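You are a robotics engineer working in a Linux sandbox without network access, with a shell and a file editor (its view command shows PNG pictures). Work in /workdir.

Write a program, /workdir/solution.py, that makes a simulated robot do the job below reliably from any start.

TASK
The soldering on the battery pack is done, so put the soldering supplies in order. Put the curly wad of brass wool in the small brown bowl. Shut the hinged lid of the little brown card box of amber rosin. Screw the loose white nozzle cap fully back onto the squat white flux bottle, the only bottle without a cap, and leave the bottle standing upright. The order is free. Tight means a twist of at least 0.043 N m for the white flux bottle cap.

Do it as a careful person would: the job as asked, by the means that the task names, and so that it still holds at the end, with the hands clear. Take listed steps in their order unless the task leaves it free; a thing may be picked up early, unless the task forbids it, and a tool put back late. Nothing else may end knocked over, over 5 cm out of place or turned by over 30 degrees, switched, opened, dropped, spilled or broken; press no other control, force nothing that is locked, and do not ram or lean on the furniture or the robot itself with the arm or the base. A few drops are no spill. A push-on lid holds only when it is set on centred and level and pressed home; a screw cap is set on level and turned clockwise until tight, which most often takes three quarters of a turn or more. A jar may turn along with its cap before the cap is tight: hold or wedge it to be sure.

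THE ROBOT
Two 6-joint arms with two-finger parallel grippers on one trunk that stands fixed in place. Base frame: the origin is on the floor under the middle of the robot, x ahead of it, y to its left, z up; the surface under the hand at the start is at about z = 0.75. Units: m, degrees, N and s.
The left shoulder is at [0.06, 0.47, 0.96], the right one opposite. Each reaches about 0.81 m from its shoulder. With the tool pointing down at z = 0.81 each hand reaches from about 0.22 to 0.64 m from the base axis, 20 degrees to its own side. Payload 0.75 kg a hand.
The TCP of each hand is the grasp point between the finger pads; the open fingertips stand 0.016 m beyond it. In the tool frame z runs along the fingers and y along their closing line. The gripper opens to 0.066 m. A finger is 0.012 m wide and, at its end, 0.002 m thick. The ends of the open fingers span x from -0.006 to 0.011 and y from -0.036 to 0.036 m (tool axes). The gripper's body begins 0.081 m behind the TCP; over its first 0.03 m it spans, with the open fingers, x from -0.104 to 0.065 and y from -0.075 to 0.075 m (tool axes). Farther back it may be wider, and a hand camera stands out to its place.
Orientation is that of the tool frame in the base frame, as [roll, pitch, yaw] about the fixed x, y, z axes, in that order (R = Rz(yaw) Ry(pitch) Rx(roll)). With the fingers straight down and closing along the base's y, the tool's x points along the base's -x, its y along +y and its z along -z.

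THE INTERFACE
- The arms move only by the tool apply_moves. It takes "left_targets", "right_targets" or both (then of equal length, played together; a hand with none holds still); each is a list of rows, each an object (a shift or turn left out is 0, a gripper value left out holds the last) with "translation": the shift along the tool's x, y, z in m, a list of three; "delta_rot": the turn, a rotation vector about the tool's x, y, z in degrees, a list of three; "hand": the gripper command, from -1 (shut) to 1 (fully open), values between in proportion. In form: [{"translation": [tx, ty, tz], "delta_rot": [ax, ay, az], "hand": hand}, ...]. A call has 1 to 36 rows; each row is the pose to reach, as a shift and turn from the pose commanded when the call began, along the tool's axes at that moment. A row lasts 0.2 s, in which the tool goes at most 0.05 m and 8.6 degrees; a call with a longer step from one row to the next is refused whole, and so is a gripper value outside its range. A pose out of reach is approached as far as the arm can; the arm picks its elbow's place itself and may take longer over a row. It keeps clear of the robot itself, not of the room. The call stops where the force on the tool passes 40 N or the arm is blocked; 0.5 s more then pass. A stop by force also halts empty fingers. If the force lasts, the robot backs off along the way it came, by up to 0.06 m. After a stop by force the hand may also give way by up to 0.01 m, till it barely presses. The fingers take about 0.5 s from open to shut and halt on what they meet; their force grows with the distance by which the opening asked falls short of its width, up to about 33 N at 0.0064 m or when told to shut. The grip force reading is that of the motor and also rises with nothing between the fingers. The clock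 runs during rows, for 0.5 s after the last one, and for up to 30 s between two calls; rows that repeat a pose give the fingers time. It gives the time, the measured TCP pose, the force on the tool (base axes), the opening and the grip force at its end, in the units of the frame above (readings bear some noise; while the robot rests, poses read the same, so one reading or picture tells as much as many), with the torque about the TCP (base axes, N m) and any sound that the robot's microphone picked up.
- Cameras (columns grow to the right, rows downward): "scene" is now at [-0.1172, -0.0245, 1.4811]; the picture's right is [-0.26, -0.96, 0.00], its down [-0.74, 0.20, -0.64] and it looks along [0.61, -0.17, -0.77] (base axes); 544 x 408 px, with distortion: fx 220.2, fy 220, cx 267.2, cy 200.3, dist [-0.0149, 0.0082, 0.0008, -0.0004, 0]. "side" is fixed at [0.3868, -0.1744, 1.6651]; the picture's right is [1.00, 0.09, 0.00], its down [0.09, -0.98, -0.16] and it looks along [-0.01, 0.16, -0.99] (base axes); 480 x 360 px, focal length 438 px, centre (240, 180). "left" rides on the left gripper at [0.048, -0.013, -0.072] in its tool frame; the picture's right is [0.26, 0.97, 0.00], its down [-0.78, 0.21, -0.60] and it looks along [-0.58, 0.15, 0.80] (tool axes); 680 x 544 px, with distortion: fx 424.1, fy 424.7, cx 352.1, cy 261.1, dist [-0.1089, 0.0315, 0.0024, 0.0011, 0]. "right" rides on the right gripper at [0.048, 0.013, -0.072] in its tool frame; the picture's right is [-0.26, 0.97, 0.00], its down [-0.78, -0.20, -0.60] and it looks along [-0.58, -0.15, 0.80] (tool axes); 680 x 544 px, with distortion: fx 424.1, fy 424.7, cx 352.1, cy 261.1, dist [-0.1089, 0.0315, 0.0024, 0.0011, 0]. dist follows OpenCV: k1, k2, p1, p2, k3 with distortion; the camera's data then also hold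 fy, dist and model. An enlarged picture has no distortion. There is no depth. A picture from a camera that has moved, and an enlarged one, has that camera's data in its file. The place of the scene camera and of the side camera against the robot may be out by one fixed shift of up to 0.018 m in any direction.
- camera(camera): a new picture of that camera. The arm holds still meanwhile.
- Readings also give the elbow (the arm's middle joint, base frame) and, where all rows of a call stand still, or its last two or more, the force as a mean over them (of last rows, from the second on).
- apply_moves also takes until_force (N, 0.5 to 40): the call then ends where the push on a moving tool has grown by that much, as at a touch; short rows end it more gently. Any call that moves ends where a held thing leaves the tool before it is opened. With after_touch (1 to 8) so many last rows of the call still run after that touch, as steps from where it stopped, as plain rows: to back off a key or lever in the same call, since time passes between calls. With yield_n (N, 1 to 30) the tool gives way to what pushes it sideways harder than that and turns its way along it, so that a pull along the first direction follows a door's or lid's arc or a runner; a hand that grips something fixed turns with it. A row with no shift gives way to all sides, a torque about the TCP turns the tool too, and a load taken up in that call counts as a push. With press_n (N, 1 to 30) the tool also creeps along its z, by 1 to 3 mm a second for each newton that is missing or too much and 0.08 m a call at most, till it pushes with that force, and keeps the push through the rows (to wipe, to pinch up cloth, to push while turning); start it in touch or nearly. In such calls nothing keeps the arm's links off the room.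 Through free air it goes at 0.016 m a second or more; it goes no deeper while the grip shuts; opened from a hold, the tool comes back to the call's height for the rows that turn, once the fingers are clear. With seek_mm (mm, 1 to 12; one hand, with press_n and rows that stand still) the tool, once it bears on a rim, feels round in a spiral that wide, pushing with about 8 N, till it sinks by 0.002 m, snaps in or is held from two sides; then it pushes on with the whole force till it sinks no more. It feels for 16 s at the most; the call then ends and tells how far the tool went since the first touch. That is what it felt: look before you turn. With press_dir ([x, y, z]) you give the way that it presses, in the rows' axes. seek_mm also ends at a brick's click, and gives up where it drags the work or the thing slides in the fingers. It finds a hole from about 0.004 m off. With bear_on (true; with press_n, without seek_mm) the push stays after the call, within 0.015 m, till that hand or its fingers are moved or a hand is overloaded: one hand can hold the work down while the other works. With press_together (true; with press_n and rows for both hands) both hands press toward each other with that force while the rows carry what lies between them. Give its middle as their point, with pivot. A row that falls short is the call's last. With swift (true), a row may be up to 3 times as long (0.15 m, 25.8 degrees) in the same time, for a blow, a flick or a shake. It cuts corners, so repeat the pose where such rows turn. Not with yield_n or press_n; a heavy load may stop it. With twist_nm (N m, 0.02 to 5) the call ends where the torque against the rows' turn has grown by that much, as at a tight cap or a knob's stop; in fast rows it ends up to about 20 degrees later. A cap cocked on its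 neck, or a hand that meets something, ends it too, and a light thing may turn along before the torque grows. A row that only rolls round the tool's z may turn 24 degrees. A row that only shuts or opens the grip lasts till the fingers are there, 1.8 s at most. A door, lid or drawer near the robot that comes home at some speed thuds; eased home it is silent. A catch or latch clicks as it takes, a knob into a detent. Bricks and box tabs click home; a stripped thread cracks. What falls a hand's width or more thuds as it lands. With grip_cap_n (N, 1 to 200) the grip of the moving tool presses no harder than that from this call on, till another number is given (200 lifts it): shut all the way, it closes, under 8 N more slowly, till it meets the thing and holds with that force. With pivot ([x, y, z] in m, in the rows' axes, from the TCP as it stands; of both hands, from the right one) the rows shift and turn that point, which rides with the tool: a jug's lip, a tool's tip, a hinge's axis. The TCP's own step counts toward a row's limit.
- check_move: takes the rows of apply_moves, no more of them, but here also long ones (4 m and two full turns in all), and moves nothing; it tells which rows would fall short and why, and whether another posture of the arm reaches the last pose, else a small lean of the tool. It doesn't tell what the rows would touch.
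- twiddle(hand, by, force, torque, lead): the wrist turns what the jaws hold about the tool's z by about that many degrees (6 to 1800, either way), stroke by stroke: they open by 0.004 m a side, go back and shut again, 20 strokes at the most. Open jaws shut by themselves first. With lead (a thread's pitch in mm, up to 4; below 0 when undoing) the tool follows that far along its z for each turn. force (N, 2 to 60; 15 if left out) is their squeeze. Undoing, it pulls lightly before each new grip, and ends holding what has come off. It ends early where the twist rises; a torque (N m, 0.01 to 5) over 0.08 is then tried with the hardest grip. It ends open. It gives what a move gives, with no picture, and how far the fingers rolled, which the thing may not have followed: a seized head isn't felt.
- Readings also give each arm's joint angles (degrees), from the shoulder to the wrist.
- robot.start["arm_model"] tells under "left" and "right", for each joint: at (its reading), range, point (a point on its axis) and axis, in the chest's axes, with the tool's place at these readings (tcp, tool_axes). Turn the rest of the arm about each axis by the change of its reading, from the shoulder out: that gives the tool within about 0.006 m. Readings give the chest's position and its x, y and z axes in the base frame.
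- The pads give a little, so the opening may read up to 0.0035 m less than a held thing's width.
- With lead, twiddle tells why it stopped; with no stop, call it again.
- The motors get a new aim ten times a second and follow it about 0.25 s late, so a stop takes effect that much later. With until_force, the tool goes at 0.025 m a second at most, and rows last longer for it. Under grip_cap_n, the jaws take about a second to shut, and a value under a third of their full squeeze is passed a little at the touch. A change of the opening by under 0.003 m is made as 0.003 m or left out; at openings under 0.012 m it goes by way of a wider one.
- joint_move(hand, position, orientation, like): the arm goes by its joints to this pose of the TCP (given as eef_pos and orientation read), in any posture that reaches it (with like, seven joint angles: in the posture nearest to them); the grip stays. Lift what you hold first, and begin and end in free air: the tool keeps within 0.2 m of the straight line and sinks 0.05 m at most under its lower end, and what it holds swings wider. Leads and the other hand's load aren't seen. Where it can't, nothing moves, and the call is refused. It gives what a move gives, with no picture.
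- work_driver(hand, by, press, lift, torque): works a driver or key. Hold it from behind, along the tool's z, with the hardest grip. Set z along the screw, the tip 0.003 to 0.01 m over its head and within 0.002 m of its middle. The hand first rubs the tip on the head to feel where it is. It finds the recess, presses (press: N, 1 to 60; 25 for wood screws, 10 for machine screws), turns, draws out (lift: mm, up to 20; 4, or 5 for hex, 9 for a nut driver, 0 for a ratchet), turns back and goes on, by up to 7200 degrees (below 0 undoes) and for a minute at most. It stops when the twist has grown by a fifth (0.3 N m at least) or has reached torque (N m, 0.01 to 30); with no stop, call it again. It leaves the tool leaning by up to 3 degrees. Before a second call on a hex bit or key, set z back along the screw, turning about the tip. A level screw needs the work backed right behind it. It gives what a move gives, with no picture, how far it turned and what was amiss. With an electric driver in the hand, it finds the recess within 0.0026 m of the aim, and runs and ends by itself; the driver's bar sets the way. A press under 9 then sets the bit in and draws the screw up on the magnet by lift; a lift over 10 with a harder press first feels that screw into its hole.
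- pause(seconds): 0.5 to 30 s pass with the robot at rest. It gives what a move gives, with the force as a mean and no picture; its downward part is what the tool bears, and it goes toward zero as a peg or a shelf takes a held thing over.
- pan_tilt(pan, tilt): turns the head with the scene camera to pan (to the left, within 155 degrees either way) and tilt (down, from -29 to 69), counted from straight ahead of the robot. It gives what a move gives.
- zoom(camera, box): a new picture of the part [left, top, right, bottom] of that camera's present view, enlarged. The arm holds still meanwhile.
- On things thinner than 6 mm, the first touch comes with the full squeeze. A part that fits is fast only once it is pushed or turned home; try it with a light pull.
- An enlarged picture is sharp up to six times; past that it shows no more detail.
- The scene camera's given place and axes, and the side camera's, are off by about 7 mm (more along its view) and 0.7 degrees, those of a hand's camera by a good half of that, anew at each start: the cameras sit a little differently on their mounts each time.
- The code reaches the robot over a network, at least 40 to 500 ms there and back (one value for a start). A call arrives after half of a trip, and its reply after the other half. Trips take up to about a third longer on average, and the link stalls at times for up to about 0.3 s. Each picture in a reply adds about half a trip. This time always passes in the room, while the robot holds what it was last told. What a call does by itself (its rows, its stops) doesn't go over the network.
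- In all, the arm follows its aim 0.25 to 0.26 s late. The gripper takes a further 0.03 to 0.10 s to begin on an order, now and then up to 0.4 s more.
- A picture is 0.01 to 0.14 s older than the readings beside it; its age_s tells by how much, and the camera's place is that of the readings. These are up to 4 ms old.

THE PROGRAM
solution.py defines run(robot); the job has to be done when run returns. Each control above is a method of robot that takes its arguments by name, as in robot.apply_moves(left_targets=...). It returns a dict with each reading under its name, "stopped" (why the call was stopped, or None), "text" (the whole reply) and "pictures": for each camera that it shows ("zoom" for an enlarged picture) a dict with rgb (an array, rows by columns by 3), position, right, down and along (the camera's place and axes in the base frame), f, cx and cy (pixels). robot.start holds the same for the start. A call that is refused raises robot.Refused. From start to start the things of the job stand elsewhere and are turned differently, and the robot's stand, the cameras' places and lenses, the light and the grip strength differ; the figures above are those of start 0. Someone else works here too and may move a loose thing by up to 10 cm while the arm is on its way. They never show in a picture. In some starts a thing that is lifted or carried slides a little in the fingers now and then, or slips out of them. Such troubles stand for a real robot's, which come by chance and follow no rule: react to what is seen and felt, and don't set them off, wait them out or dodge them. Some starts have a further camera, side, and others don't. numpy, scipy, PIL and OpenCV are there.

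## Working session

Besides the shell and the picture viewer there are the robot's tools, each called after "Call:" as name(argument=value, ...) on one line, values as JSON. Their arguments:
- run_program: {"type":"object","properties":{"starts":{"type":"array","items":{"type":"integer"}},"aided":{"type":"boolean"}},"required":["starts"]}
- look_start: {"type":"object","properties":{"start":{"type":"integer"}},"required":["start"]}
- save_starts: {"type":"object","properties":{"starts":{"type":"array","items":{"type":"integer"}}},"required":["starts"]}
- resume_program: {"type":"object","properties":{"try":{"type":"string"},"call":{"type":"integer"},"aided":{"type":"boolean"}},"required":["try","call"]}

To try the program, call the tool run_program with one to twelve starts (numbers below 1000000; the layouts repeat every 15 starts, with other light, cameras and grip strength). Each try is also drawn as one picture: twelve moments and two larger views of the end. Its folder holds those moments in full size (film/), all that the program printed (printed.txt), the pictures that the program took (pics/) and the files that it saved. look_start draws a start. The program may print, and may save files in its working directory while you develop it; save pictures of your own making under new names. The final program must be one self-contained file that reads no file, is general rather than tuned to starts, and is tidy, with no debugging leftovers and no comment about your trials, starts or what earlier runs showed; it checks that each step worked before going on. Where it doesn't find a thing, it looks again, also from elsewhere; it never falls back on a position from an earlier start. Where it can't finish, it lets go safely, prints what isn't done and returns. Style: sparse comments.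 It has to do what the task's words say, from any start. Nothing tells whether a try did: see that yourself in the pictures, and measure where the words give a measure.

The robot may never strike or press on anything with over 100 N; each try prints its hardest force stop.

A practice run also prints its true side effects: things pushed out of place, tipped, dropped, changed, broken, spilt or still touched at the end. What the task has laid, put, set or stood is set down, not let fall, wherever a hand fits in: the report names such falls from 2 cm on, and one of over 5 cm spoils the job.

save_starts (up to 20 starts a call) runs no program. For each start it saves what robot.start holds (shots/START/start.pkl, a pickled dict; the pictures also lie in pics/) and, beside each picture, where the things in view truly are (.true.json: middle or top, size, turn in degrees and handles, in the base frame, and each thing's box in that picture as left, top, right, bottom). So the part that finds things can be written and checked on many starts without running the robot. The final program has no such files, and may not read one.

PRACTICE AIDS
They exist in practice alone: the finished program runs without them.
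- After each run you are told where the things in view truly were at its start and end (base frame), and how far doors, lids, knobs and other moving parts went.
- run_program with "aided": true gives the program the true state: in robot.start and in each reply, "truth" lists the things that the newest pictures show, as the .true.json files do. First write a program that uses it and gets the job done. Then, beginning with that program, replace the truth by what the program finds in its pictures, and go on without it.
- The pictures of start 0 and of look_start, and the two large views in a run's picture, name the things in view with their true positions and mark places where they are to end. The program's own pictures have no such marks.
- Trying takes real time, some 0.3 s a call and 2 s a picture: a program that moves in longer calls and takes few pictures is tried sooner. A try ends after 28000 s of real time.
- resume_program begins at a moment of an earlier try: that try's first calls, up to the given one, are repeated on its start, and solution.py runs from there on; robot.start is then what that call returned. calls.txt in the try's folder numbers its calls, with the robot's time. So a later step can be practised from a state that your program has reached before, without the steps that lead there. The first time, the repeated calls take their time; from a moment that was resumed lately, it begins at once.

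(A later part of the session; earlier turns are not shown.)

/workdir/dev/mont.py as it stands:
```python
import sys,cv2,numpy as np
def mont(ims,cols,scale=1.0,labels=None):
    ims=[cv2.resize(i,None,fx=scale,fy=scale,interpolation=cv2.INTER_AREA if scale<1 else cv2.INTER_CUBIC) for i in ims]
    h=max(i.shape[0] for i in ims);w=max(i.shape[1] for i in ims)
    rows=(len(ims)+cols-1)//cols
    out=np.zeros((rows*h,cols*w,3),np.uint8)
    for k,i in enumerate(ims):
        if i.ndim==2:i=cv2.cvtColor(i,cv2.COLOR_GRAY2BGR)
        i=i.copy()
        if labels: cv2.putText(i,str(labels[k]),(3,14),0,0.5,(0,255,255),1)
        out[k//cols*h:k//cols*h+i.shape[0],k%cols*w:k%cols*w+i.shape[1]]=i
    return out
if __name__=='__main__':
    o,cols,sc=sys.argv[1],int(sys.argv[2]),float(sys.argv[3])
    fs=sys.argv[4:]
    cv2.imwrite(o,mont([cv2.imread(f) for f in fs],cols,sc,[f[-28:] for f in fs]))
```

```bash
cd /workdir; mkdir -p src
cat > src/a_core.py <<'E'
"""Tidy the soldering supplies: wool into the bowl, rosin box shut, flux bottle capped."""
from dataclasses import dataclass

import cv2
import numpy as np
from scipy.ndimage import map_coordinates
from scipy.spatial.transform import Rotation

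MM = 1e-3
DEG = np.pi / 180
TABLE = 0.75
X, Y, Z = np.eye(3)
JAW = 0.066
TIP = 0.016

# Turned bodies as (radius, height) profiles.
BOTTLE = np.array([(21, 0), (24.6, 3.5), (24.6, 46), (19.7, 53.8), (8.1, 57.3), (8.1, 70)]) * MM
CAP = np.array([(10.7, 0), (10.7, 13.1), (4.8, 13.1), (1.6, 36)]) * MM


class Trouble(Exception):
    """A step did not work out."""


def unit(v):
    v = np.asarray(v, float)
    return v / np.maximum(np.linalg.norm(v, axis=-1, keepdims=True), 1e-12)


def norm(v):
    return np.linalg.norm(v, axis=-1)


def turn(v):
    return cv2.Rodrigues(np.asarray(v, float))[0]


def turn_of(R):
    return Rotation.from_matrix(R).as_rotvec()


def angle(a, b):
    return np.arccos(np.clip(unit(a) @ unit(b), -1, 1))


def align(a, b):
    """The least rotation that takes direction a to b."""
    return turn(unit(np.cross(a, b) + 1e-9 * Y) * angle(a, b))


def heading(a):
    return np.array([np.cos(a), np.sin(a), 0.0])


def level(p, z=0.0):
    return np.array([p[0], p[1], z])


class View:
    """A picture with its camera; R holds the camera's right, down and along as columns."""

    def __init__(self, pic):
        self.rgb = cv2.GaussianBlur(pic["rgb"].astype(np.float32), (0, 0), 0.7)
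        self.white = self.rgb.min(2)
        self.clear = np.ones(self.white.shape, np.uint8)
        self.p = np.array(pic["position"], float)
        self.R = Rotation.from_matrix(np.array([pic["right"], pic["down"], pic["along"]]).T).as_matrix()
        self.K = np.array([[pic["f"], 0, pic["cx"]], [0, pic.get("fy", pic["f"]), pic["cy"]], [0, 0, 1.0]])
        self.dist = np.array(pic.get("dist", np.zeros(5)), float)

    def project(self, P):
        q = (np.asarray(P) - self.p) @ self.R
        z = np.maximum(q[..., 2], 1e-4)
        x, y = q[..., 0] / z, q[..., 1] / z
        k1, k2, p1, p2 = self.dist[:4]
        r2 = np.minimum(x * x + y * y, 2)
        g = 1 + k1 * r2 + k2 * r2 * r2 + np.clip(2 * p1 * y + 2 * p2 * x, -0.02, 0.02)
        return np.stack([(x * g + p2 * r2) * self.K[0, 0] + self.K[0, 2],
                         (y * g + p1 * r2) * self.K[1, 1] + self.K[1, 2]], -1)

    def rays(self, uv):
        uv = np.asarray(uv, float).reshape(-1, 1, 2)
        n = cv2.undistortPointsIter(uv, self.K, self.dist, None, None, (3, 20, 1e-8))[:, 0]
        return unit(np.c_[n, np.ones(len(n))]) @ self.R.T

    def on_plane(self, uv, z):
        d = self.rays(uv)
        return self.p + d * ((z - self.p[2]) / np.minimum(d[:, 2:], -1e-3))

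    def pixel(self, P):
        """The size of one pixel at P."""
        return norm(P - self.p) / self.K[0, 0]

    def pick(self, img, uv):
        h, w = self.white.shape
        return img[np.clip(uv[..., 1] + 0.5, 0, h - 1).astype(int), np.clip(uv[..., 0] + 0.5, 0, w - 1).astype(int)]

    def sees(self, uv):
        h, w = self.white.shape
        return (uv > 2).all(-1) & (uv < (w - 3, h - 3)).all(-1) & (self.pick(self.clear, uv) > 0)


def misses(profile, eye, rays):
    """Which rays from the eye pass a turned body by, in the body's frame."""
    slope = rays[:, :2] / np.where(abs(rays[:, 2:]) < 1e-6, 1e-6, rays[:, 2:])
    free = np.ones(len(rays), bool)
    for (r0, z0), (r1, z1) in zip(profile, profile[1:]):
        if z1 > z0:
            a, b, dr = eye[:2] + slope * (z0 - eye[2]), slope * (z1 - z0), r1 - r0
            nearest = np.clip((r0 * dr - (a * b).sum(1)) / np.maximum((b * b).sum(1) - dr * dr, 1e-14), 0, 1)
            free &= (norm(a) > r0) & (norm(a + b) > r1) & (norm(a + b * nearest[:, None]) > r0 + dr * nearest)
    return free


def outline(profile, p, R, eye, step):
    """Points and outward normals of a turned body's silhouette."""
    e = (eye - p) @ R
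    facing = np.arctan2(e[1], e[0])
    P, T = [], []
    for r, z in profile:
        a = facing + np.linspace(0, 2 * np.pi, max(8, int(2 * np.pi * r / step)), endpoint=False)
        P.append(np.c_[r * np.cos(a), r * np.sin(a), z + 0 * a])
        T.append(np.c_[-np.sin(a), np.cos(a), 0 * a])
    for (r0, z0), (r1, z1) in zip(profile, profile[1:]):
        k = (r0 + (r1 - r0) * (e[2] - z0) / max(z1 - z0, 1e-9)) / max(norm(e[:2]), 1e-9)
        if abs(k) < 1:
            for a in (facing + np.arccos(k), facing - np.arccos(k)):
                A, B = r0 * heading(a) + z0 * Z, r1 * heading(a) + z1 * Z
                n = max(1, int(norm(np.cross(B - A, unit(A - e))) / step))
                P.append(A + (np.arange(n)[:, None] + 0.5) / n * (B - A))
                T.append(np.tile(B - A, (n, 1)))
    P = np.vstack(P)
    N = unit(np.cross(np.vstack(T), P - e))
    ahead, behind = misses(profile, e, P + 5e-5 * N - e), misses(profile, e, P - 5e-5 * N - e)
    N[behind] *= -1
    return P[ahead ^ behind] @ R.T + p, N[ahead ^ behind] @ R.T


def find_edges(view, img, P, N, reach, contrast):
    """How many pixels out along N the image steps down, and where it does so clearly."""
    uv = view.project(P)
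    n = unit(view.project(P + 1e-4 * N) - uv)
    s = np.arange(-reach - 3, reach + 3.01, 0.5)
    line = uv[:, None] + s[:, None] * n[:, None]
    val = map_coordinates(img, [line[..., 1], line[..., 0]], order=1, mode="nearest")
    seen = view.sees(line)
    drop = (val[:, :-4] - val[:, 4:]) * seen[:, :-4] * seen[:, 4:]
    s, i, near = s[2:-2], np.arange(len(P)), np.arange(-3, 4)
    k = np.argmax((drop * np.exp(-0.5 * (s / reach) ** 2))[:, 3:-3], 1) + 3
    peak = drop[i, k]
    w = np.maximum(drop[i[:, None], k[:, None] + near] - 0.4 * peak[:, None], 0) + 1e-9
    return s[k] + 0.5 * (w @ near) / w.sum(1), peak > contrast


@dataclass
class Fit:
    p: np.ndarray
    R: np.ndarray
    support: float = 0.0
    shown: float = 0.0
    cov: np.ndarray = None

    @property
    def axis(self):
        return self.R[:, 2]

    @property
    def score(self):
        return self.support * min(1, self.shown / 0.5)


def fit_edges(model, p0, R0, sigma, reach, axes=np.eye(3), contrast=12):
    """Fit a pose so that the edges which model(p, R) lists lie on those of the pictures.

    sigma is the expected error of the first guess: shifts along, then turns about, the given axes.
    """
    S = np.kron(np.eye(2), axes) / np.asarray(sigma)
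    prior = S @ S.T
    p, R = np.array(p0, float), R0
    for r in np.round(np.r_[np.geomspace(reach, 2.5, 6), 2.5]):
        J, off, found, seen = [], [], [], []
        for view, img, P, N in model(p, R):
            o, ok = find_edges(view, img, P, N, r, contrast)
            uv = view.project(P)
            gain = norm(view.project(P + 1e-4 * N) - uv) / 1e-4
            J.append(np.c_[N, np.cross(P - p, N)] * gain[:, None])
            off.append(o)
            found.append(ok)
            seen.append(view.sees(uv))
        J, off, found, seen = map(np.concatenate, (J, off, found, seen))
        x, d = np.r_[p - p0, turn_of(R @ R0.T)], np.zeros(6)
        for spread in (r / 2, r / 3, r / 4, r / 5):
            w = found / (1 + ((off - J @ d) / spread) ** 2) / (r / 3) ** 2
            info = J.T @ (J * w[:, None]) + prior
            d = np.linalg.solve(info, J.T @ (w * off) - prior @ x)
        p, R = p + d[:3], turn(d[3:]) @ R
    good = found & seen & (abs(off - J @ d) < 0.8)
    return Fit(p, R, good.sum() / max(seen.sum(), 1), seen.mean(), np.linalg.inv(info))


def fit_body(view, profile, p, R, sigma, reach=8, axes=np.eye(3)):
    step = max(0.5 * MM, 2 * view.pixel(p))
    return fit_edges(lambda a, B: [(view, view.white, *outline(profile, a, B, view.p, step))],
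                     p, R, sigma, reach, axes)


E
cat > src/b_arm.py <<'E'
class Arm:
    """One arm, steered in joint space to make up for its friction and its joints' offsets."""

    # How far a joint's aim has to lead the joint for it to move down or up.
    LEAD_DOWN = np.array([-0.2, -2.0, -0.35, -0.25, -0.55, -0.3]) * DEG
    LEAD_UP = np.array([0.17, 0.42, 0.65, 0.15, 0.1, 0.3]) * DEG

    def __init__(self, robot, side):
        self.robot, self.side = robot, side
        start = robot.start
        model = start["arm_model"][side]
        self.used = [i for i, a in enumerate(model["axis"]) if any(a)]
        self.zero = np.radians(model["at"])[self.used]
        self.limits = np.radians(model["range"])[self.used]
        self.points = np.array(model["point"])[self.used] + start["chest position"]
        self.axes = unit(np.array(model["axis"])[self.used])
        self.shoulder = self.points[1]
        self.home = self.read_pose(start)
        self.offset = np.zeros(7)  # six joints, then the height of the stand
        self.doubt = np.diag(np.r_[0.01, 1.5, 2, 4, 3, 4, 0.2] * DEG) ** 2
        self.mount = None
        self.read(start)
        self.aim = self.q.copy()
        self.adrift = True

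    def read_pose(self, reply):
        return (np.array(reply[self.side + "_eef_pos"]),
                Rotation.from_euler("xyz", reply[self.side + "_orientation"], degrees=True).as_matrix())

    def read(self, reply):
        self.reply = reply
        self.width = reply[self.side + "_grip_width"]
        q = np.radians(reply[self.side + "_joint angles"])[self.used]
        p, R = self.read_pose(reply)
        a, B, J = self.forward(q)
        w = np.r_[[5.0] * 3, [1.0] * 3]
        J, e = J * w[:, None], np.r_[p - a, turn_of(R @ B.T)] * w
        self.q = q + np.linalg.solve(J.T @ J + 0.01 * np.eye(6), J.T @ e)

    def forward(self, q):
        R, t, axes, points = np.eye(3), np.zeros(3), [], []
        for a, c, d in zip(self.axes, self.points, q - self.zero):
            axes.append(R @ a)
            points.append(R @ c + t)
            R = R @ turn(a * d)
            t = points[-1] - R @ c
        p = R @ self.home[0] + t
        return p, R @ self.home[1], np.vstack([np.cross(axes, p - np.array(points)).T, np.array(axes).T])

    def pose(self, q=None):
        p, R, _ = self.forward((self.q if q is None else q) + self.offset[:6])
        return p + self.offset[6] * Z, R

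    def solve(self, p, R, q=None):
        """The joint readings at which the tool truly has this pose, or None."""
        q = (self.q if q is None else q) + self.offset[:6]
        for _ in range(25):
            a, B, J = self.forward(q)
            e = np.r_[p - self.offset[6] * Z - a, turn_of(R @ B.T)]
            if abs(e).max() < 2e-5:
                return q - self.offset[:6]
            d = np.linalg.solve(J.T @ J + 1e-5 * np.eye(6), J.T @ e)
            q = q + d / max(1, abs(d).max() / 0.4)
        return None

    def outward(self, p):
        return unit(level(p - self.shoulder))

    def facing(self, p, tilt=0.0, roll=0.0):
        """Fingers down over p, leaning away from the shoulder by tilt, the camera on the near side."""
        u = self.outward(p)
        side = np.cross(Z, u)
        return turn(-tilt * side) @ np.column_stack([-u, side, -Z]) @ turn(roll * Z)

    def play(self, aims, width=None, **options):
        """Send joint aims as rows of tool poses."""
        steps, last = [], self.aim
        for q in aims:
            (a, A), (b, B) = self.forward(last)[:2], self.forward(q)[:2]
            n = int(max(norm(b - a) / 0.045, norm(turn_of(B @ A.T)) / (8.2 * DEG))) + 1
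            steps += [last + (q - last) * k / n for k in range(1, n + 1)]
            last = q
        for i in range(0, len(steps), 36):
            a, A, _ = self.forward(self.aim)
            rows = []
            for q in steps[i:i + 36]:
                b, B, _ = self.forward(q)
                rows.append({"translation": ((b - a) @ A).tolist(), "delta_rot": (turn_of(A.T @ B) / DEG).tolist()})
                if width is not None:
                    rows[-1]["hand"] = float(np.clip(2 * width / JAW - 1, -1, 1))
            reply = self.robot.apply_moves(**{self.side + "_targets": rows}, **options)
            self.read(reply)
            self.aim = q
            if reply["stopped"] or "out of reach" in reply["text"]:
                self.aim, self.adrift = self.q.copy(), True
                return reply["stopped"] or "out of reach"
        return None

    def track(self, path, **options):
        """Follow a joint path, each aim leading its joint by what friction asks."""
        lead, last, aims = self.aim - self.q, self.q, []
        for q in path:
            wanted = np.where(q > last, self.LEAD_UP, self.LEAD_DOWN)
            lead = wanted + (lead - wanted) * np.exp(-abs(q - last) / (0.12 * DEG))
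            aims.append(q + lead)
            last = q
        return self.play(aims, **options)

    def line(self, poses, step, q=None):
        q = self.q if q is None else q
        (a, A), path = self.pose(q), []
        for b, B in poses:
            spin = turn_of(B @ A.T)
            n = int(max(norm(b - a), norm(spin) * 0.15) / step) + 1
            for k in range(1, n + 1):
                q = self.solve(a + (b - a) * k / n, turn(spin * k / n) @ A, q)
                if q is None:
                    raise Trouble("the way is out of reach")
                path.append(q)
            a, A = b, B
        return path

    def move(self, *poses, step=0.015, **options):
        return self.track(self.line(poses, step), **options)

    def settle(self, p, R, tolerance=0.7 * MM, tries=6):
        """Nudge the joints until the tool is at p."""
        goal = self.solve(p, R)
        for _ in range(tries):
            a, A = self.pose()
            if norm((a + TIP * A[:, 2] - p - TIP * R[:, 2]) * (1, 1, 0.6)) < tolerance:
                break
            miss, lead = goal - self.q, self.aim - self.q
            slack = np.where(miss > 0, np.maximum(self.LEAD_UP - lead, 0), np.minimum(self.LEAD_DOWN - lead, 0))
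            self.play([self.aim + 0.9 * miss + 0.7 * slack * np.minimum(abs(miss) / (0.25 * DEG), 1)])
        return norm(self.pose()[0] - p)

    def jump(self, q):
        """Go to a posture through free air; this also pins down the aim that rows count from."""
        p, R, _ = self.forward(q)
        like = np.zeros(7)
        like[self.used] = q / DEG
        reply = self.robot.joint_move(hand=self.side, position=p.tolist(), like=like.tolist(),
                                      orientation=Rotation.from_matrix(R).as_euler("xyz", degrees=True).tolist())
        self.read(reply)
        self.adrift = bool(reply["stopped"])
        self.aim = self.q.copy() if self.adrift else q

    def grip(self, width, force=200):
        return self.play([self.aim] * 2, width=width, grip_cap_n=force)

    def look(self):
        view = View(self.robot.camera(camera=self.side)["pictures"][self.side])
        if self.mount:
            view.p, view.R = self.mount
            for hull in finger_hulls(self.width):
                cv2.fillConvexPoly(view.clear, cv2.convexHull(view.project(hull).astype(np.int32)), 0)
            view.clear = cv2.erode(view.clear, np.ones((7, 7), np.uint8))
            self.place(view)
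        return view

    def place(self, view):
        p, R = self.pose()
        view.p, view.R = p + R @ self.mount[0], R @ self.mount[1]

    def find_mount(self):
        """Find where the camera sits on the hand from the fingers' outline at two openings."""
        shots = []
        for width in (0.036, JAW):
            self.grip(width)
            view = self.look()
            shots.append((view, self.width))
        p, R = self.read_pose(self.reply)
        eye, axes = (view.p - p) @ R, R.T @ view.R
        for view, _ in shots:
            view.p, view.R = eye, axes

        def model(a, B):
            return [(v, -v.white, *finger_edges(w, a, B, eye)) for v, w in shots]

        fit = fit_edges(model, np.zeros(3), np.eye(3), [5 * MM] * 3 + [0.1 * DEG] * 3, 60)
        fit = fit_edges(model, fit.p, fit.R, [5 * MM] * 3 + [0.5 * DEG] * 3, 12)
        if fit.score > 0.7:
            self.mount = ((eye - fit.p) @ fit.R, fit.R.T @ axes)
        return fit

    def learn(self, fit):
        """Correct the joint offsets so that a thing standing on the table comes out upright on it."""
        p, _, J = self.forward(self.q + self.offset[:6])
        H = np.c_[np.vstack([J[2] + np.cross(J[3:].T, fit.p - p)[:, 2], J[3], J[4]]), X]
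        miss = np.r_[TABLE - fit.p[2], np.cross(fit.axis, Z)[:2]]
        noise = fit.cov[2:5, 2:5] + np.diag([0.6 * MM, 0.2 * DEG, 0.2 * DEG]) ** 2
        self.doubt += np.diag(np.r_[0, 0.03, 0.05, 0.1, 0.1, 0.1, 0.02] * DEG) ** 2
        gain = self.doubt @ H.T @ np.linalg.inv(H @ self.doubt @ H.T + noise)
        self.offset += gain @ miss
        self.doubt -= gain @ H @ self.doubt


def finger_edges(width, p, R, eye):
    """Points and outward normals on the straight edges that outline both fingers."""
    edges = [((-3.8, 0.2, 14.2), (-20.3, 4.8, -30.8), -X, 30),
             ((-1.5, 0, 16), (5, 0, 16), -Y, 8),
             ((6.9, 2.6, 14.7), (11.3, 12.3, -7.4), X + Z, 30)]
    P, N = [], []
    for flip in ((1, 1, 1), (1, -1, 1)):
        for a, b, out, count in edges:
            a, b = (R @ ((np.array(c) * MM + width / 2 * Y) * flip) + p for c in (a, b))
            n = unit(np.cross(b - a, a - eye))
            P.append(np.linspace(a, b, count))
            N.append(np.tile(n * np.sign(n @ R @ (out * flip)), (count, 1)))
    return np.vstack(P), np.vstack(N)


def finger_hulls(width):
    blade = [(-3.3, 0, 16), (6.8, 0, 16), (6.8, 2.2, 16), (-26, 6.2, -46), (17, 24, -34), (-20, 24, -34),
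             (-34, 8.5, -68), (22, 8, -50), (0, 24, -60)]
    root = [(x, y, z) for x in (-20, 21) for y, z in ((20, -30), (32, -31), (39, -37), (40, -50), (20, -55))]
    return [(np.array(part) * MM + width / 2 * Y) * flip for part in (blade, root)
            for flip in ((1, 1, 1), (1, -1, 1))]


E
cat > dev/logger.py <<'E'


import pickle as _pickle
class _Rec:
    def __init__(s, robot):
        s._r = robot; s.start = robot.start; s.Refused = robot.Refused; s.log = []; s.truth = {}
        s._note('start', {}, robot.start)
    def _note(s, n, kw, rep):
        for t in rep.get('truth', []): s.truth[t['name']] = t
        s.log.append((n, kw, rep))
    def __getattr__(s, n):
        def f(**kw):
            try: rep = getattr(s._r, n)(**kw)
            except s.Refused as e:
                s.log.append((n, kw, {'refused': str(e)})); raise
            s._note(n, kw, rep); return rep
        return f
_run = run
_OUT = []
def dbg(*a):
    _OUT.append(f'[{len(_REC.log)-1}] ' + ' '.join(np.array2string(np.asarray(x), precision=2, suppress_small=True, max_line_width=200) if isinstance(x, (np.ndarray, float)) else str(x) for x in a))
def run(robot):
    global _REC
    _REC = _Rec(robot)
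    try: _run(_REC)
    except Exception:
        import traceback; print(traceback.format_exc()[-700:])
    finally:
        _pickle.dump(_REC.log, open('log.pkl', 'wb')); open('dbg.txt', 'w').write('\n'.join(_OUT)+'\n')
E
cat > dev/t1.py <<'E'
import pickle,sys,time
sys.path.insert(0,'dev')
from mont import mont
exec(open('src/a_core.py').read()+open('src/b_arm.py').read())
np.set_printoptions(precision=2,suppress=True)
nom,m,XM=pickle.load(open('dev/fing.pkl','rb'))
ims=[]
for s in(1,2,3,7):
    L=pickle.load(open(f'runs/003_start{s}/log.pkl','rb'))
    class F:
        start=L[0][2];seq=[8,9,6,7,10,11,12,13,17,18,25,26,21,22]
        def camera(self,**k):return L[self.seq.pop(0)][2]
        apply_moves=camera
    a=Arm(F(),'right');t=time.time();f=a.find_mount();print(s,f.score,(a.mount[0]-nom['right'][0])/MM-XM[s,'right'][:3],turn_of(a.mount[1]@nom['right'][1].T)/DEG-XM[s,'right'][3:],time.time()-t)
    for k in range(5):
        a.grip(0);v=a.look();im=v.rgb[...,::-1].astype(np.uint8).copy()
        cv2.drawContours(im,cv2.findContours(v.clear,cv2.RETR_LIST,1)[0],-1,(0,0,255),1)
        if k<3 and s in(1,3):ims.append(im)
        if k>=2:
            c=[t for t in L[0][2]['truth'] if t['name']=='white flux bottle'][0]['centre']
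            t=time.time();f=fit_body(v,BOTTLE,level(c,TABLE),np.eye(3),[.03,.03,.003,.01,.01,1],40);f=fit_body(v,BOTTLE,f.p,f.R,[.03,.03,.03,.2,.2,1],8)
            a.learn(f);print('   ',f.score,f.p/MM,f.axis/DEG,np.sqrt(np.diag(f.cov))[2:5]/[MM,DEG,DEG],a.offset/DEG,time.time()-t)
cv2.imwrite('view/a.png',mont(ims,3,.6))
E
python3 dev/t1.py
```

```text
1 0.9816176470588235 [-0.    0.03 -0.14] [ 0.   -0.    0.01] 0.14594745635986328
    1.0 [554.32 -43.48 745.66] [-3.02  3.62 57.1 ] [0.62 2.83 3.37] [ 0.   -0.12 -0.12  4.61  0.04 -0.8   0.  ] 0.05849194526672363
    1.0 [543.12 -23.56 749.77] [-1.55  1.1  57.26] [0.26 1.55 1.12] [ 0.   -0.27 -0.08  5.39  0.55  3.4   0.01] 0.07272720336914062
    1.0 [539.28 -26.04 750.43] [ 0.68  0.37 57.29] [0.31 0.72 0.43] [ 0.   -0.19  0.06  5.47 -0.41  3.77 -0.01] 0.06689167022705078
2 0.9779411764705882 [-0.    0.03 -0.12] [ 0.   -0.01  0.01] 0.12964820861816406
    1.0 [513.99 -93.01 748.91] [ 0.22  0.1  57.3 ] [0.55 0.36 0.32] [ 0.   -0.04 -0.07 -0.06 -0.13  0.01  0.  ] 0.05168271064758301
    0.9895833333333334 [518.41 -95.81 749.02] [-0.7   0.42 57.29] [0.24 0.72 0.5 ] [ 0.    0.05 -0.15  0.34 -0.26  2.16  0.05] 0.06176924705505371
    1.0 [518.33 -92.33 750.85] [-0.43 -0.71 57.29] [0.27 0.48 0.75] [ 0.    0.47 -0.67  0.17  0.22  2.27  0.11] 0.06128692626953125
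3 1.0 [ 0.02  0.13 -0.17] [ 0.04 -0.01  0.04] 0.10219764709472656
    1.0 [560.36 -37.9  754.73] [-0.16 -2.11 57.26] [0.6  0.37 2.11] [ 0.   -0.03  0.16 -1.65  1.12  0.29  0.01] 0.0391535758972168
    1.0 [559.14 -49.84 751.17] [ 0.09 -0.54 57.29] [0.25 0.23 0.62] [ 0.    0.27 -0.29 -1.84  1.45 -1.11  0.01] 0.048531293869018555
    1.0 [558.11 -49.1  749.66] [ 0.16  0.17 57.3 ] [0.32 0.27 0.3 ] [ 0.    0.19 -0.18 -1.84  1.3  -1.14  0.  ] 0.05074596405029297
7 0.9779411764705882 [-0.    0.13 -0.15] [0.04 0.01 0.04] 0.11411380767822266
    0.9772727272727273 [548.84 -59.45 752.89] [-2.04  0.4  57.26] [0.58 2.03 0.53] [ 0.   -0.03  0.15  1.69  1.02 -0.29  0.01] 0.05230283737182617
    0.9949494949494949 [535.26 -55.27 749.26] [ 0.12 -0.11 57.3 ] [0.22 0.25 0.29] [ 0.   -0.18  0.35  1.56  0.98 -0.47  0.02] 0.0608217716217041
    0.9766081871345029 [534.88 -54.8  749.97] [ 0.05  0.01 57.3 ] [0.3  0.2  0.21] [ 0.   -0.18  0.35  1.55  0.95 -0.46  0.02] 0.05910158157348633
```

View /workdir/view/a.png

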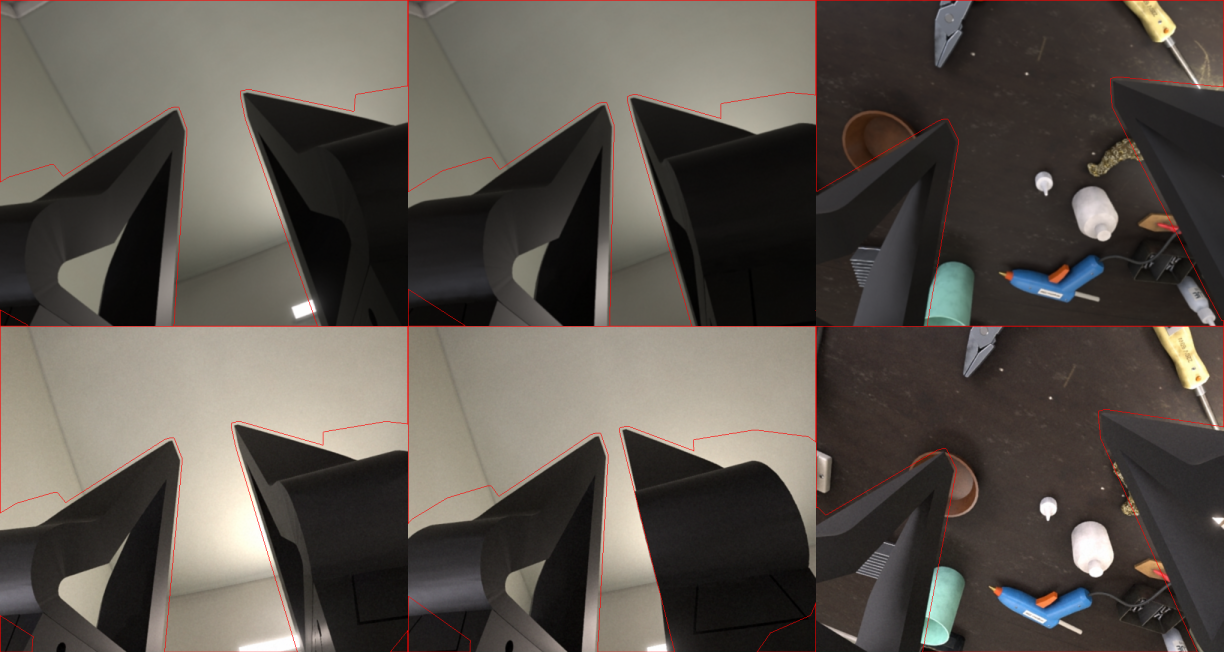

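```bash
cd /workdir; python3 - <<'E'
s=open('src/b_arm.py').read()
s=s.replace('''        self.doubt = np.diag(np.r_[0.01, 1.5, 2, 4, 3, 4, 0.2] * DEG) ** 2
        self.mount = None
        self.read(start)
''','''        self.mount = None
        self.read(start)
        shift = np.c_[self.forward(self.q)[2][:3], np.zeros(3)] / (4 * MM)
        self.doubt = np.linalg.inv(np.diag(np.r_[np.r_[2, 1.5, 2, 4, 3, 4] * DEG, 3 * MM] ** -2) + shift.T @ shift)
''').replace("for x in (-20, 21)","for x in (-20, 18.5)")
open('src/b_arm.py','w').write(s)
E
cat > src/c_find.py <<'E'
def spot_body(view, profile, centre, radius, R=np.eye(3), count=4):
    """The likeliest places near centre for a white turned body, with their contrast."""
    size = profile[:, 0].max()
    step, cell = size / 4, 0.04
    k = np.arange(-cell / 2, cell / 2, step) + step / 2
    fine = np.stack(np.meshgrid(k, k, [0]), -1).reshape(-1, 3)
    k = np.arange(-round(radius / cell), round(radius / cell) + 1) * cell
    found = []
    for c in centre + np.stack(np.meshgrid(k, k, [0]), -1).reshape(-1, 3):
        if norm(c - centre) > radius + cell / 2 or not view.sees(view.project(c + fine + size * Z)).any():
            continue
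        P, N = outline(profile, c, R, view.p, size / 3.5)
        inner, outer = (view.project(P + side * 0.7 * step * N + fine[:, None]) for side in (-1, 1))
        a, b = view.pick(view.white, inner), view.pick(view.white, outer)
        seen = view.sees(inner) & view.sees(outer)
        step_down = np.clip((a - b) / (0.4 * a + 15), -0.5, 1) * np.clip((a - 50) / 50, 0, 1)
        score = (step_down * seen).sum(1) / np.maximum(seen.sum(1), 0.6 * len(P) + 1)
        found.append((score.max(), c + fine[score.argmax()]))
    return [f for f in sorted(found, key=lambda f: -f[0])[:count] if f[0] > 0.25]


def find_standing(view, profile, centre, radius, loose=1.0):
    sigma = np.r_[0.02, 0.02, loose * MM, loose * 0.6 * DEG, loose * 0.6 * DEG, 0.01]
    fits = [fit_body(view, profile, p, np.eye(3), sigma, np.clip(profile[1, 0] / 3 / view.pixel(p), 4, 25))
            for _, p in spot_body(view, profile, level(centre, TABLE), radius)]
    best = max(fits, key=lambda f: f.score, default=None)
    return best if best and best.score > 0.7 else None


E
cat > dev/build.sh <<'E'
#!/bin/bash
# usage: build.sh parts...   (dev build with logger)
cat "$@" dev/logger.py > solution.py && python3 -m py_compile solution.py
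E
chmod +x dev/build.sh
cat > dev/x_common.py <<'E'
def T(n): 
    t=_REC.truth.get(n)
    return t and {k:t[k] for k in ('centre','yaw','tilt','now') if k in t}
BN,CN='white flux bottle','white flux bottle cap'
def st(arm,tag):
    r=arm.reply;s=arm.side
    dbg(tag,'t',r['t'],'p',arm.pose()[0]/MM,'lead',(arm.aim-arm.q)/DEG,'F',r[s+'_ft_force'],'M',r[s+'_moment'],'w',r[s+'_grip_width'],r[s+'_gripper_force'],r['stopped'],
        [l for l in r['text'].split('\n') if not l.startswith(('t:','left_','right_','chest','head','right joints'))])
def sight(arm,prof,c,loose=1.,radius=.12):
    v=arm.look();f=find_standing(v,prof,c,radius,loose)
    if not f: dbg('not found'); return None
    g=fit_body(v,prof,f.p,f.R,[.03,.03,.03,.2,.2,.01],5);arm.learn(g)
    q=(g.p-v.p)@v.R;arm.place(v)
    f=fit_body(v,prof,level(v.p+v.R@q,TABLE),np.eye(3),[.02,.02,MM,.01,.01,.01],6)
    dbg('sight',f.p/MM,f.score,f.shown,'free',g.p[2]/MM,g.axis[:2]/DEG,'off',arm.offset/DEG)
    return f
def setup(robot):
    left,arm=Arm(robot,'left'),Arm(robot,'right')
    p=np.array([.27,.27,1.1]);left.jump(left.solve(p,left.facing(p)))
    arm.jump(np.radians([8,40,45,0,25,0]));f=arm.find_mount();dbg('mount',f.score,f.p/MM)
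    return arm
def viewpose(arm,c,dist,tilt):
    R=arm.facing(c,tilt);eye=arm.mount[0]
    return c-R@(eye+unit(np.array([.008,0,.016])-eye)*dist),R
E
cat > dev/e3.py <<'E'
def run(robot):
    arm=setup(robot)
    b=level(T(BN)['centre'],TABLE)
    arm.jump(arm.solve(*viewpose(arm,b+.03*Z,.26,-5),np.radians([40,40,60,0,80,0])))
    b=sight(arm,BOTTLE,b,6).p
    c=sight(arm,CAP,b,3,.16).p
    arm.move(viewpose(arm,b+.03*Z,.2,25));b=sight(arm,BOTTLE,b,3).p
    R=arm.facing(b,33*DEG);g=b+.036*Z-R@[.0015,0,.013]
    arm.move((g+.05*Z-.015*arm.outward(b),R));st(arm,'pre');b=sight(arm,BOTTLE,b).p;g=b+.036*Z-R@[.0015,0,.013]
    arm.move((g,R),step=.008);st(arm,'at');dbg('err',(arm.pose()[0]-g)/MM);arm.settle(g,R,1.5*MM);dbg('err',(arm.pose()[0]-g)/MM)
    arm.grip(0,12);st(arm,'grip');arm.look();dbg(T(BN))
    d=np.array([.47,-.14,.75]);R2=arm.facing(d,30*DEG);R2=turn(Z*np.arcsin(np.cross(arm.outward(b),arm.outward(d))[2]))@R;g2=d+R2@(R.T@(g-b))
    arm.move((g+.045*Z,R),(g2+.045*Z,R2));st(arm,'carried');arm.look();dbg(T(BN))
    arm.move((g2-.001*Z,R2),step=.006);st(arm,'down');dbg(T(BN));arm.grip(JAW);arm.move((g2+.07*Z,R2));b=sight(arm,BOTTLE,d).p;dbg(T(BN))
    tilt=10*DEG
    R=arm.facing(c,tilt);g=c+.004*Z-R@[.0005,0,TIP]
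    arm.move((g+.10*Z,R),(g+.04*Z,R));st(arm,'pre cap');c=sight(arm,CAP,c).p;g=c+.004*Z-R@[.0005,0,TIP]
    arm.move((g+.004*Z,R),step=.006);dbg('err',(arm.pose()[0]-g)/MM);c=sight(arm,CAP,c,radius=.02).p;g=c+.004*Z-R@[.0005,0,TIP]
    for k in range(5):arm.settle(g,R,tries=1);dbg('err',(arm.pose()[0]-g)/MM,(arm.aim-arm.q)/DEG)
    arm.grip(0,12);st(arm,'grip');dbg(T(CN))
    p,R=arm.pose();hp,hR=(c-p)@R,R.T
    arm.move((g+.10*Z,R));st(arm,'lift')
    def held(hp,hR):
        v=arm.look();p,R=arm.pose();f=fit_body(v,CAP,p+R@hp,R@hR,[.003,.001,.003,.05,.1,.01],15,R)
        dbg('held',(f.p-p)@R/MM,f.axis@R/DEG,f.support,f.shown,'world',f.p/MM,f.axis/DEG,T(CN));return (f.p-p)@R,R.T@f.R
    hp,hR=held(hp,hR)
    R=arm.facing(b,tilt);R=align(R@hR[:,2],Z)@R
    arm.move((b+.10*Z-R@hp,R),(b+.085*Z-R@hp,R));st(arm,'over');b=sight(arm,BOTTLE,b,radius=.02).p;held(hp,hR)
    g=b+.073*Z-R@hp;arm.move((g,R),step=.004)
    for k in range(5):arm.settle(g,R,.5*MM,tries=1);dbg('err',(arm.pose()[0]-g)/MM,(arm.aim-arm.q)/DEG)
    sight(arm,BOTTLE,b,radius=.02);dbg(T(BN),T(CN))
    robot.zoom(camera='scene',box=(View(robot.start['pictures']['scene']).project(b+.06*Z)+[[-40,-30],[40,30]]).ravel().tolist())
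    J=arm.forward(arm.q)[2];dq=np.linalg.solve(J,np.r_[0,0,-.003,0,0,0])
    for k in range(8):
        arm.play([arm.aim+dq]);st(arm,'press');dbg(T(BN),T(CN))
    held(hp,hR)
    arm.grip(.034);st(arm,'open');arm.look();dbg(T(BN),T(CN))
    arm.move((arm.pose()[0]+.04*Z,R));arm.grip(JAW);arm.look();dbg(T(BN),T(CN))
    _pickle.dump({k:getattr(arm,k) for k in('offset','doubt','mount','aim')},open('arm.pkl','wb'))
E
dev/build.sh src/{a_core,b_arm,c_find}.py dev/x_common.py dev/e3.py
```

```text
(no output)
```

Call:
run_program(starts=[0], aided=true)

```text
start 0: the program ran to its end; ended at 11 s after 9 calls; force stops 0; side effects: none; picture: runs/004_start0/film.png
truly, at the start (base frame, m): brass wool wad middle [0.479, -0.039, 0.758], turned 97.0 degrees; brown scrap bowl middle [0.516, -0.245, 0.764], turned -114.0 degrees; rosin box lid middle [0.469, 0.07, 0.779], turned to 110.0 degrees (shut 0.0, open 140.0); white flux bottle middle [0.567, -0.031, 0.785], turned 132.0 degrees; red balance wire middle [0.281, 0.131, 0.798]; white balance wire middle [0.272, 0.115, 0.797]; yellow balance wire middle [0.278, 0.14, 0.795]; red power lead middle [0.225, 0.112, 0.79]; bare battery pack middle [0.297, 0.124, 0.773], turned -106.0 degrees; work lamp head middle [0.512, 0.243, 0.919], turned to -0.0 degrees (shut -35.0, open 35.0); grey power lead middle [0.359, 0.191, 0.779]; iron switch middle [0.304, -0.115, 0.773], turned to -12.0 degrees (shut -12.0, open 12.0); solder wire middle [0.413, 0.192, 0.78]; combination pliers middle [0.352, -0.251, 0.758], turned -90.0 degrees; soldering iron middle [0.328, -0.067, 0.76], turned -118.0 degrees; pliers handle middle [0.324, -0.273, 0.758], turned to 0.0 degrees (shut 0.0, open 32.0)
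truly, at the end (base frame, m): brass wool wad middle [0.479, -0.039, 0.758], turned 97.0 degrees; brown scrap bowl middle [0.516, -0.245, 0.764], turned -114.0 degrees; rosin box lid middle [0.469, 0.07, 0.779], turned to 110.0 degrees (shut 0.0, open 140.0); white flux bottle middle [0.567, -0.031, 0.785], turned 132.0 degrees; white flux bottle cap middle [0.54, -0.115, 0.768], turned -90.0 degrees; soldering iron middle [0.328, -0.067, 0.76], turned -118.0 degrees; iron switch middle [0.304, -0.115, 0.773], turned to -12.0 degrees (shut -12.0, open 12.0); combination pliers middle [0.352, -0.251, 0.758], turned -90.0 degrees; rosin box middle [0.45, 0.07, 0.757], turned -90.0 degrees; pliers handle middle [0.324, -0.273, 0.758], turned to 0.0 degrees (shut 0.0, open 32.0); plywood slat middle [0.559, 0.094, 0.752], turned -90.0 degrees; red test probe middle [0.564, 0.093, 0.759], turned -94.0 degrees; glue gun trigger middle [0.694, -0.038, 0.763], turned to -0.0 degrees (shut 0.0, open 20.0); iron cord middle [0.331, -0.344, 0.683]; glue gun middle [0.693, -0.033, 0.763], turned -98.0 degrees; bare battery pack middle [0.297, 0.124, 0.773], turned -106.0 degrees
truly, parts that move: rosin box lid turns from 0 (shut) to 140 (open) degrees: 110 at the start, 110 to 110 on the way, 110 at the end; work lamp head turns from -35 (shut) to 35 (open) degrees: -0 at the start, -0 to -0 on the way, -0 at the end; iron switch turns from -12 (shut) to 12 (open) degrees: -12 at the start, -12 to -12 on the way, -12 at the end; pliers handle turns from 0 (shut) to 32 (open) degrees: 0 at the start, 0 to 0 on the way, 0 at the end; tweezers leg turns from 0 (shut) to 5 (open) degrees: -0 at the start, -0 to -0 on the way, -0 at the end; glue gun trigger turns from 0 (shut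) to 20 (open) degrees: -0 at the start, -0 to -0 on the way, -0 at the end
Traceback (most recent call last):
  File "solution.py", line 545, in run
    try: _run(_REC)
         ~~~~^^^^^^
  File "solution.py", line 488, in run
    arm.move(viewpose(arm,b+.03*Z,.2,25));b=sight(arm,BOTTLE,b,3).p
    ~~~~~~~~^^^^^^^^^^^^^^^^^^^^^^^^^^^^^
  File "solution.py", line 331, in move
    return self.track(self.line(poses, step), **options)
                      ~~~~~~~~~^^^^^^^^^^^^^
  File "solution.py", line 325, in line
    raise Trouble("the way is out of reach")
<run_path>.Trouble: the way is out of reach
```

```bash
cd /workdir; cat $(ls -d runs/* | tail -1)/dbg.txt
```

```text
[6] mount 0.99 [-0.77 -3.42 -0.13]
[8] sight [577.21 -29.97 753.09] 0.56 1. free 756.76 [0.76 0.61] off [ 0.07  0.73 -0.65 -0.16 -0.2   0.13 -0.23]
[9] sight [ 541.82 -118.82  749.95] 0.8 1. free 749.57 [ 1.04 -0.17] off [ 0.07  0.74 -0.66 -0.15 -0.24 -0.11 -0.24]
```

```bash
cd /workdir; cat > dev/lib.py <<'E'
import pickle,sys,time,glob
sys.path.insert(0,'dev')
from mont import mont
for _f in sorted(glob.glob('src/*.py')): exec(compile(open(_f).read(),_f,'exec'))
np.set_printoptions(precision=2,suppress=True,linewidth=200)
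def load(n=None):
    d=sorted(glob.glob(f'runs/*{n or ""}*'))[-1];return pickle.load(open(d+'/log.pkl','rb'))
class Fake:
    def __init__(s,L):s.start=L[0][2]
def pics(L,ids=None):
    o=[(i,list(r['pictures'].values())[0]['rgb'][...,::-1]) for i,(n,kw,r) in enumerate(L) if n in('camera','zoom') and 'pictures' in r and (ids is None or i in ids)]
    return [a[1] for a in o],[a[0] for a in o]
E
python3 - <<'E'
exec(open('dev/lib.py').read())
L=load();a=Arm(Fake(L),'right')
for i,(n,kw,r) in enumerate(L):
    if 'right_eef_pos' in r:
        a.read(r);print(i,n,r['t'],r['right_eef_pos'],a.pose()[0]/MM,r['right_joint angles'],kw.get('position'),r['stopped'])
    elif 'pictures' in r: print(i,r['pictures']['right']['position']/MM,r['pictures']['right']['age_s'])
E
```

```text
0 start 0.0 [0.308, -0.1753, 1.0937] [ 308.  -175.3 1093.7] [50.0, 5.9, 0.0, 76.2, -0.1, 98.5, 49.9] None None
1 joint_move 1.6 [0.3081, -0.1752, 1.0936] [ 308.1 -175.2 1093.6] [50.0, 5.9, 0.0, 76.2, -0.1, 98.5, 49.9] [0.2700018613326676, 0.2700107030691421, 1.0999951727804762] None
2 joint_move 3.8 [0.7773, -0.3683, 1.0952] [ 777.32 -368.3  1095.21] [8.0, 40.5, 0.0, 45.5, 0.3, 26.0, -0.1] [0.7782428366158068, -0.36929597073148696, 1.1092048941349926] None
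3 apply_moves 5.0 [0.7784, -0.3682, 1.0968] [ 778.42 -368.19 1096.81] [8.0, 40.6, 0.0, 45.4, 0.3, 25.5, -0.3] None None
4 [ 692.8 -366.8 1078.3] 0.027
5 apply_moves 7.3 [0.7786, -0.3682, 1.0955] [ 778.61 -368.21 1095.5 ] [8.0, 40.6, 0.0, 45.6, 0.4, 25.4, -0.3] None None
6 [ 692.8 -366.7 1077.2] 0.055
7 joint_move 10.0 [0.4457, -0.1229, 0.7986] [ 445.7 -122.9  798.6] [44.1, 44.7, 0.0, 121.7, 6.0, -64.6, -1.8] [0.420192124009808, -0.12196466818127416, 0.7689260114996475] None
8 [ 375.2 -162.7  766.2] 0.026
9 [ 375.  -162.7  766.2] 0.048
```

```bash
cd /workdir; sed -i 's/R=arm.facing(c,tilt);eye/R=arm.facing(c,tilt*DEG);eye/' dev/x_common.py; dev/build.sh src/{a_core,b_arm,c_find}.py dev/x_common.py dev/e3.py
```

```text
(no output)
```

Call:
run_program(starts=[0], aided=true)

```text
start 0: the program ran to its end; ended at 8 s after 6 calls; force stops 0; side effects: none; picture: runs/005_start0/film.png
truly, at the start (base frame, m): brass wool wad middle [0.479, -0.039, 0.758], turned 97.0 degrees; brown scrap bowl middle [0.516, -0.245, 0.764], turned -114.0 degrees; rosin box lid middle [0.469, 0.07, 0.779], turned to 110.0 degrees (shut 0.0, open 140.0); white flux bottle middle [0.567, -0.031, 0.785], turned 132.0 degrees; red balance wire middle [0.281, 0.131, 0.798]; white balance wire middle [0.272, 0.115, 0.797]; yellow balance wire middle [0.278, 0.14, 0.795]; red power lead middle [0.225, 0.112, 0.79]; bare battery pack middle [0.297, 0.124, 0.773], turned -106.0 degrees; work lamp head middle [0.512, 0.243, 0.919], turned to -0.0 degrees (shut -35.0, open 35.0); grey power lead middle [0.359, 0.191, 0.779]; iron switch middle [0.304, -0.115, 0.773], turned to -12.0 degrees (shut -12.0, open 12.0); solder wire middle [0.413, 0.192, 0.78];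 combination pliers middle [0.352, -0.251, 0.758], turned -90.0 degrees; soldering iron middle [0.328, -0.067, 0.76], turned -118.0 degrees; pliers handle middle [0.324, -0.273, 0.758], turned to 0.0 degrees (shut 0.0, open 32.0)
truly, at the end (base frame, m): brass wool wad middle [0.479, -0.039, 0.758], turned 97.0 degrees; brown scrap bowl middle [0.516, -0.245, 0.764], turned -114.0 degrees; rosin box lid middle [0.469, 0.07, 0.779], turned to 110.0 degrees (shut 0.0, open 140.0); white flux bottle middle [0.567, -0.031, 0.785], turned 132.0 degrees; work lamp head middle [0.512, 0.243, 0.919], turned to -0.0 degrees (shut -35.0, open 35.0); yellow balance wire middle [0.278, 0.14, 0.795]; red balance wire middle [0.281, 0.131, 0.798]; aluminium heat sink middle [0.755, -0.305, 0.764], turned -78.0 degrees; white balance wire middle [0.272, 0.115, 0.797]; grey power lead middle [0.359, 0.191, 0.779]; iron plug middle [0.645, -0.455, 0.796], turned -90.0 degrees; tweezers leg middle [0.287, 0.237, 0.754], turned to -0.0 degrees (shut 0.0, open 5.0); steel tweezers middle [0.287, 0.251, 0.754], turned -69.0 degrees; red power lead middle [0.225, 0.112, 0.79]; mint pen cup middle [0.755, -0.195, 0.796], turned -90.0 degrees; solder wire middle [0.413, 0.192, 0.78]
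truly, parts that move: rosin box lid turns from 0 (shut) to 140 (open) degrees: 110 at the start, 110 to 110 on the way, 110 at the end; work lamp head turns from -35 (shut) to 35 (open) degrees: -0 at the start, -0 to -0 on the way, -0 at the end; iron switch turns from -12 (shut) to 12 (open) degrees: -12 at the start, -12 to -12 on the way, -12 at the end; pliers handle turns from 0 (shut) to 32 (open) degrees: 0 at the start, 0 to 0 on the way, 0 at the end; tweezers leg turns from 0 (shut) to 5 (open) degrees: -0 at the start, -0 to -0 on the way, -0 at the end
Traceback (most recent call last):
  File "solution.py", line 545, in run
    try: _run(_REC)
         ~~~~^^^^^^
  File "solution.py", line 485, in run
    arm.jump(arm.solve(*viewpose(arm,b+.03*Z,.26,-5),np.radians([40,40,60,0,80,0])))
    ~~~~~~~~^^^^^^^^^^^^^^^^^^^^^^^^^^^^^^^^^^^^^^^^^^^^^^^^^^^^^^^^^^^^^^^^^^^^^^^^
  File "solution.py", line 347, in jump
    p, R, _ = self.forward(q)
              ~~~~~~~~~~~~^^^
  File "solution.py", line 249, in forward
    for a, c, d in zip(self.axes, self.points, q - self.zero):
                                               ~~^~~~~~~~~~~
TypeError: unsupported operand type(s) for -: 'NoneType' and 'float'
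```

```bash
cd /workdir; cat $(ls -d runs/* | tail -1)/dbg.txt; python3 - <<'E'
exec(open('dev/lib.py').read())
ims,l=pics(load());cv2.imwrite('view/a.png',mont(ims[5:],4,.6,l[5:]))
E
```

```text
[6] mount 0.99 [-0.88 -3.47  0.07]Traceback (most recent call last):
  File "<stdin>", line 2, in <module>
  File "/workdir/dev/mont.py", line 4, in mont
    h=max(i.shape[0] for i in ims);w=max(i.shape[1] for i in ims)
ValueError: max() iterable argument is empty
```

View /workdir/view/a.png

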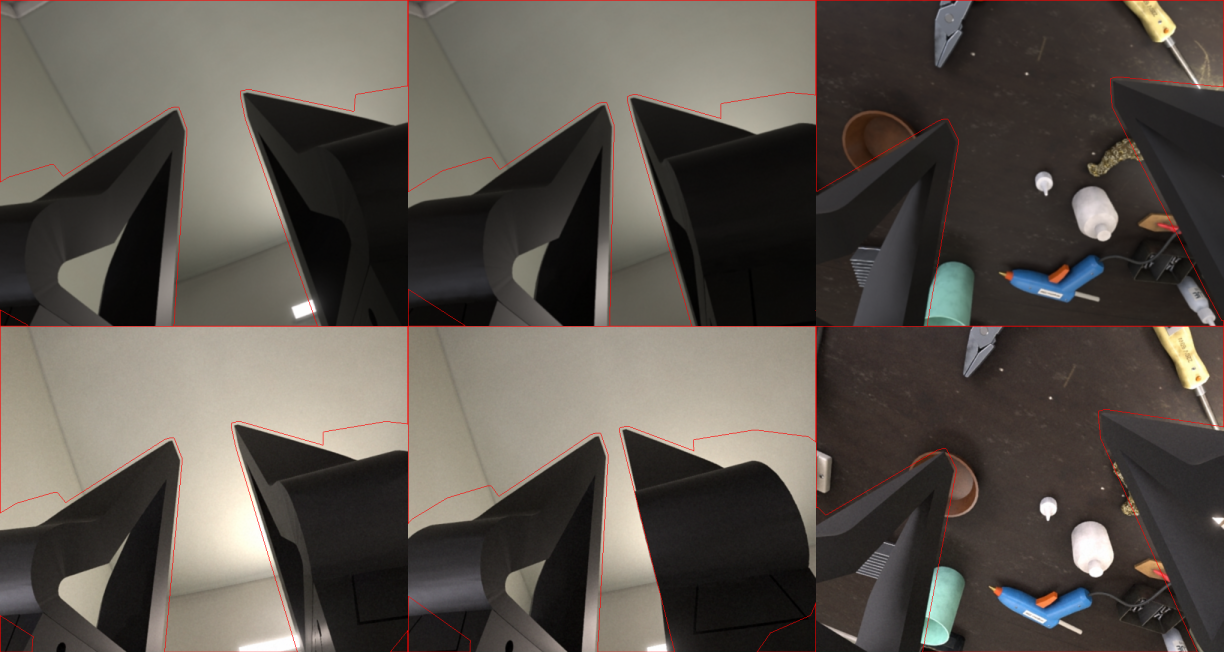

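```bash
cd /workdir; sed -i 's/b+.03\*Z,.26,-5)/b+.03*Z,.26,10)/' dev/e3.py; dev/build.sh src/{a_core,b_arm,c_find}.py dev/x_common.py dev/e3.py
```

```text
(no output)
```

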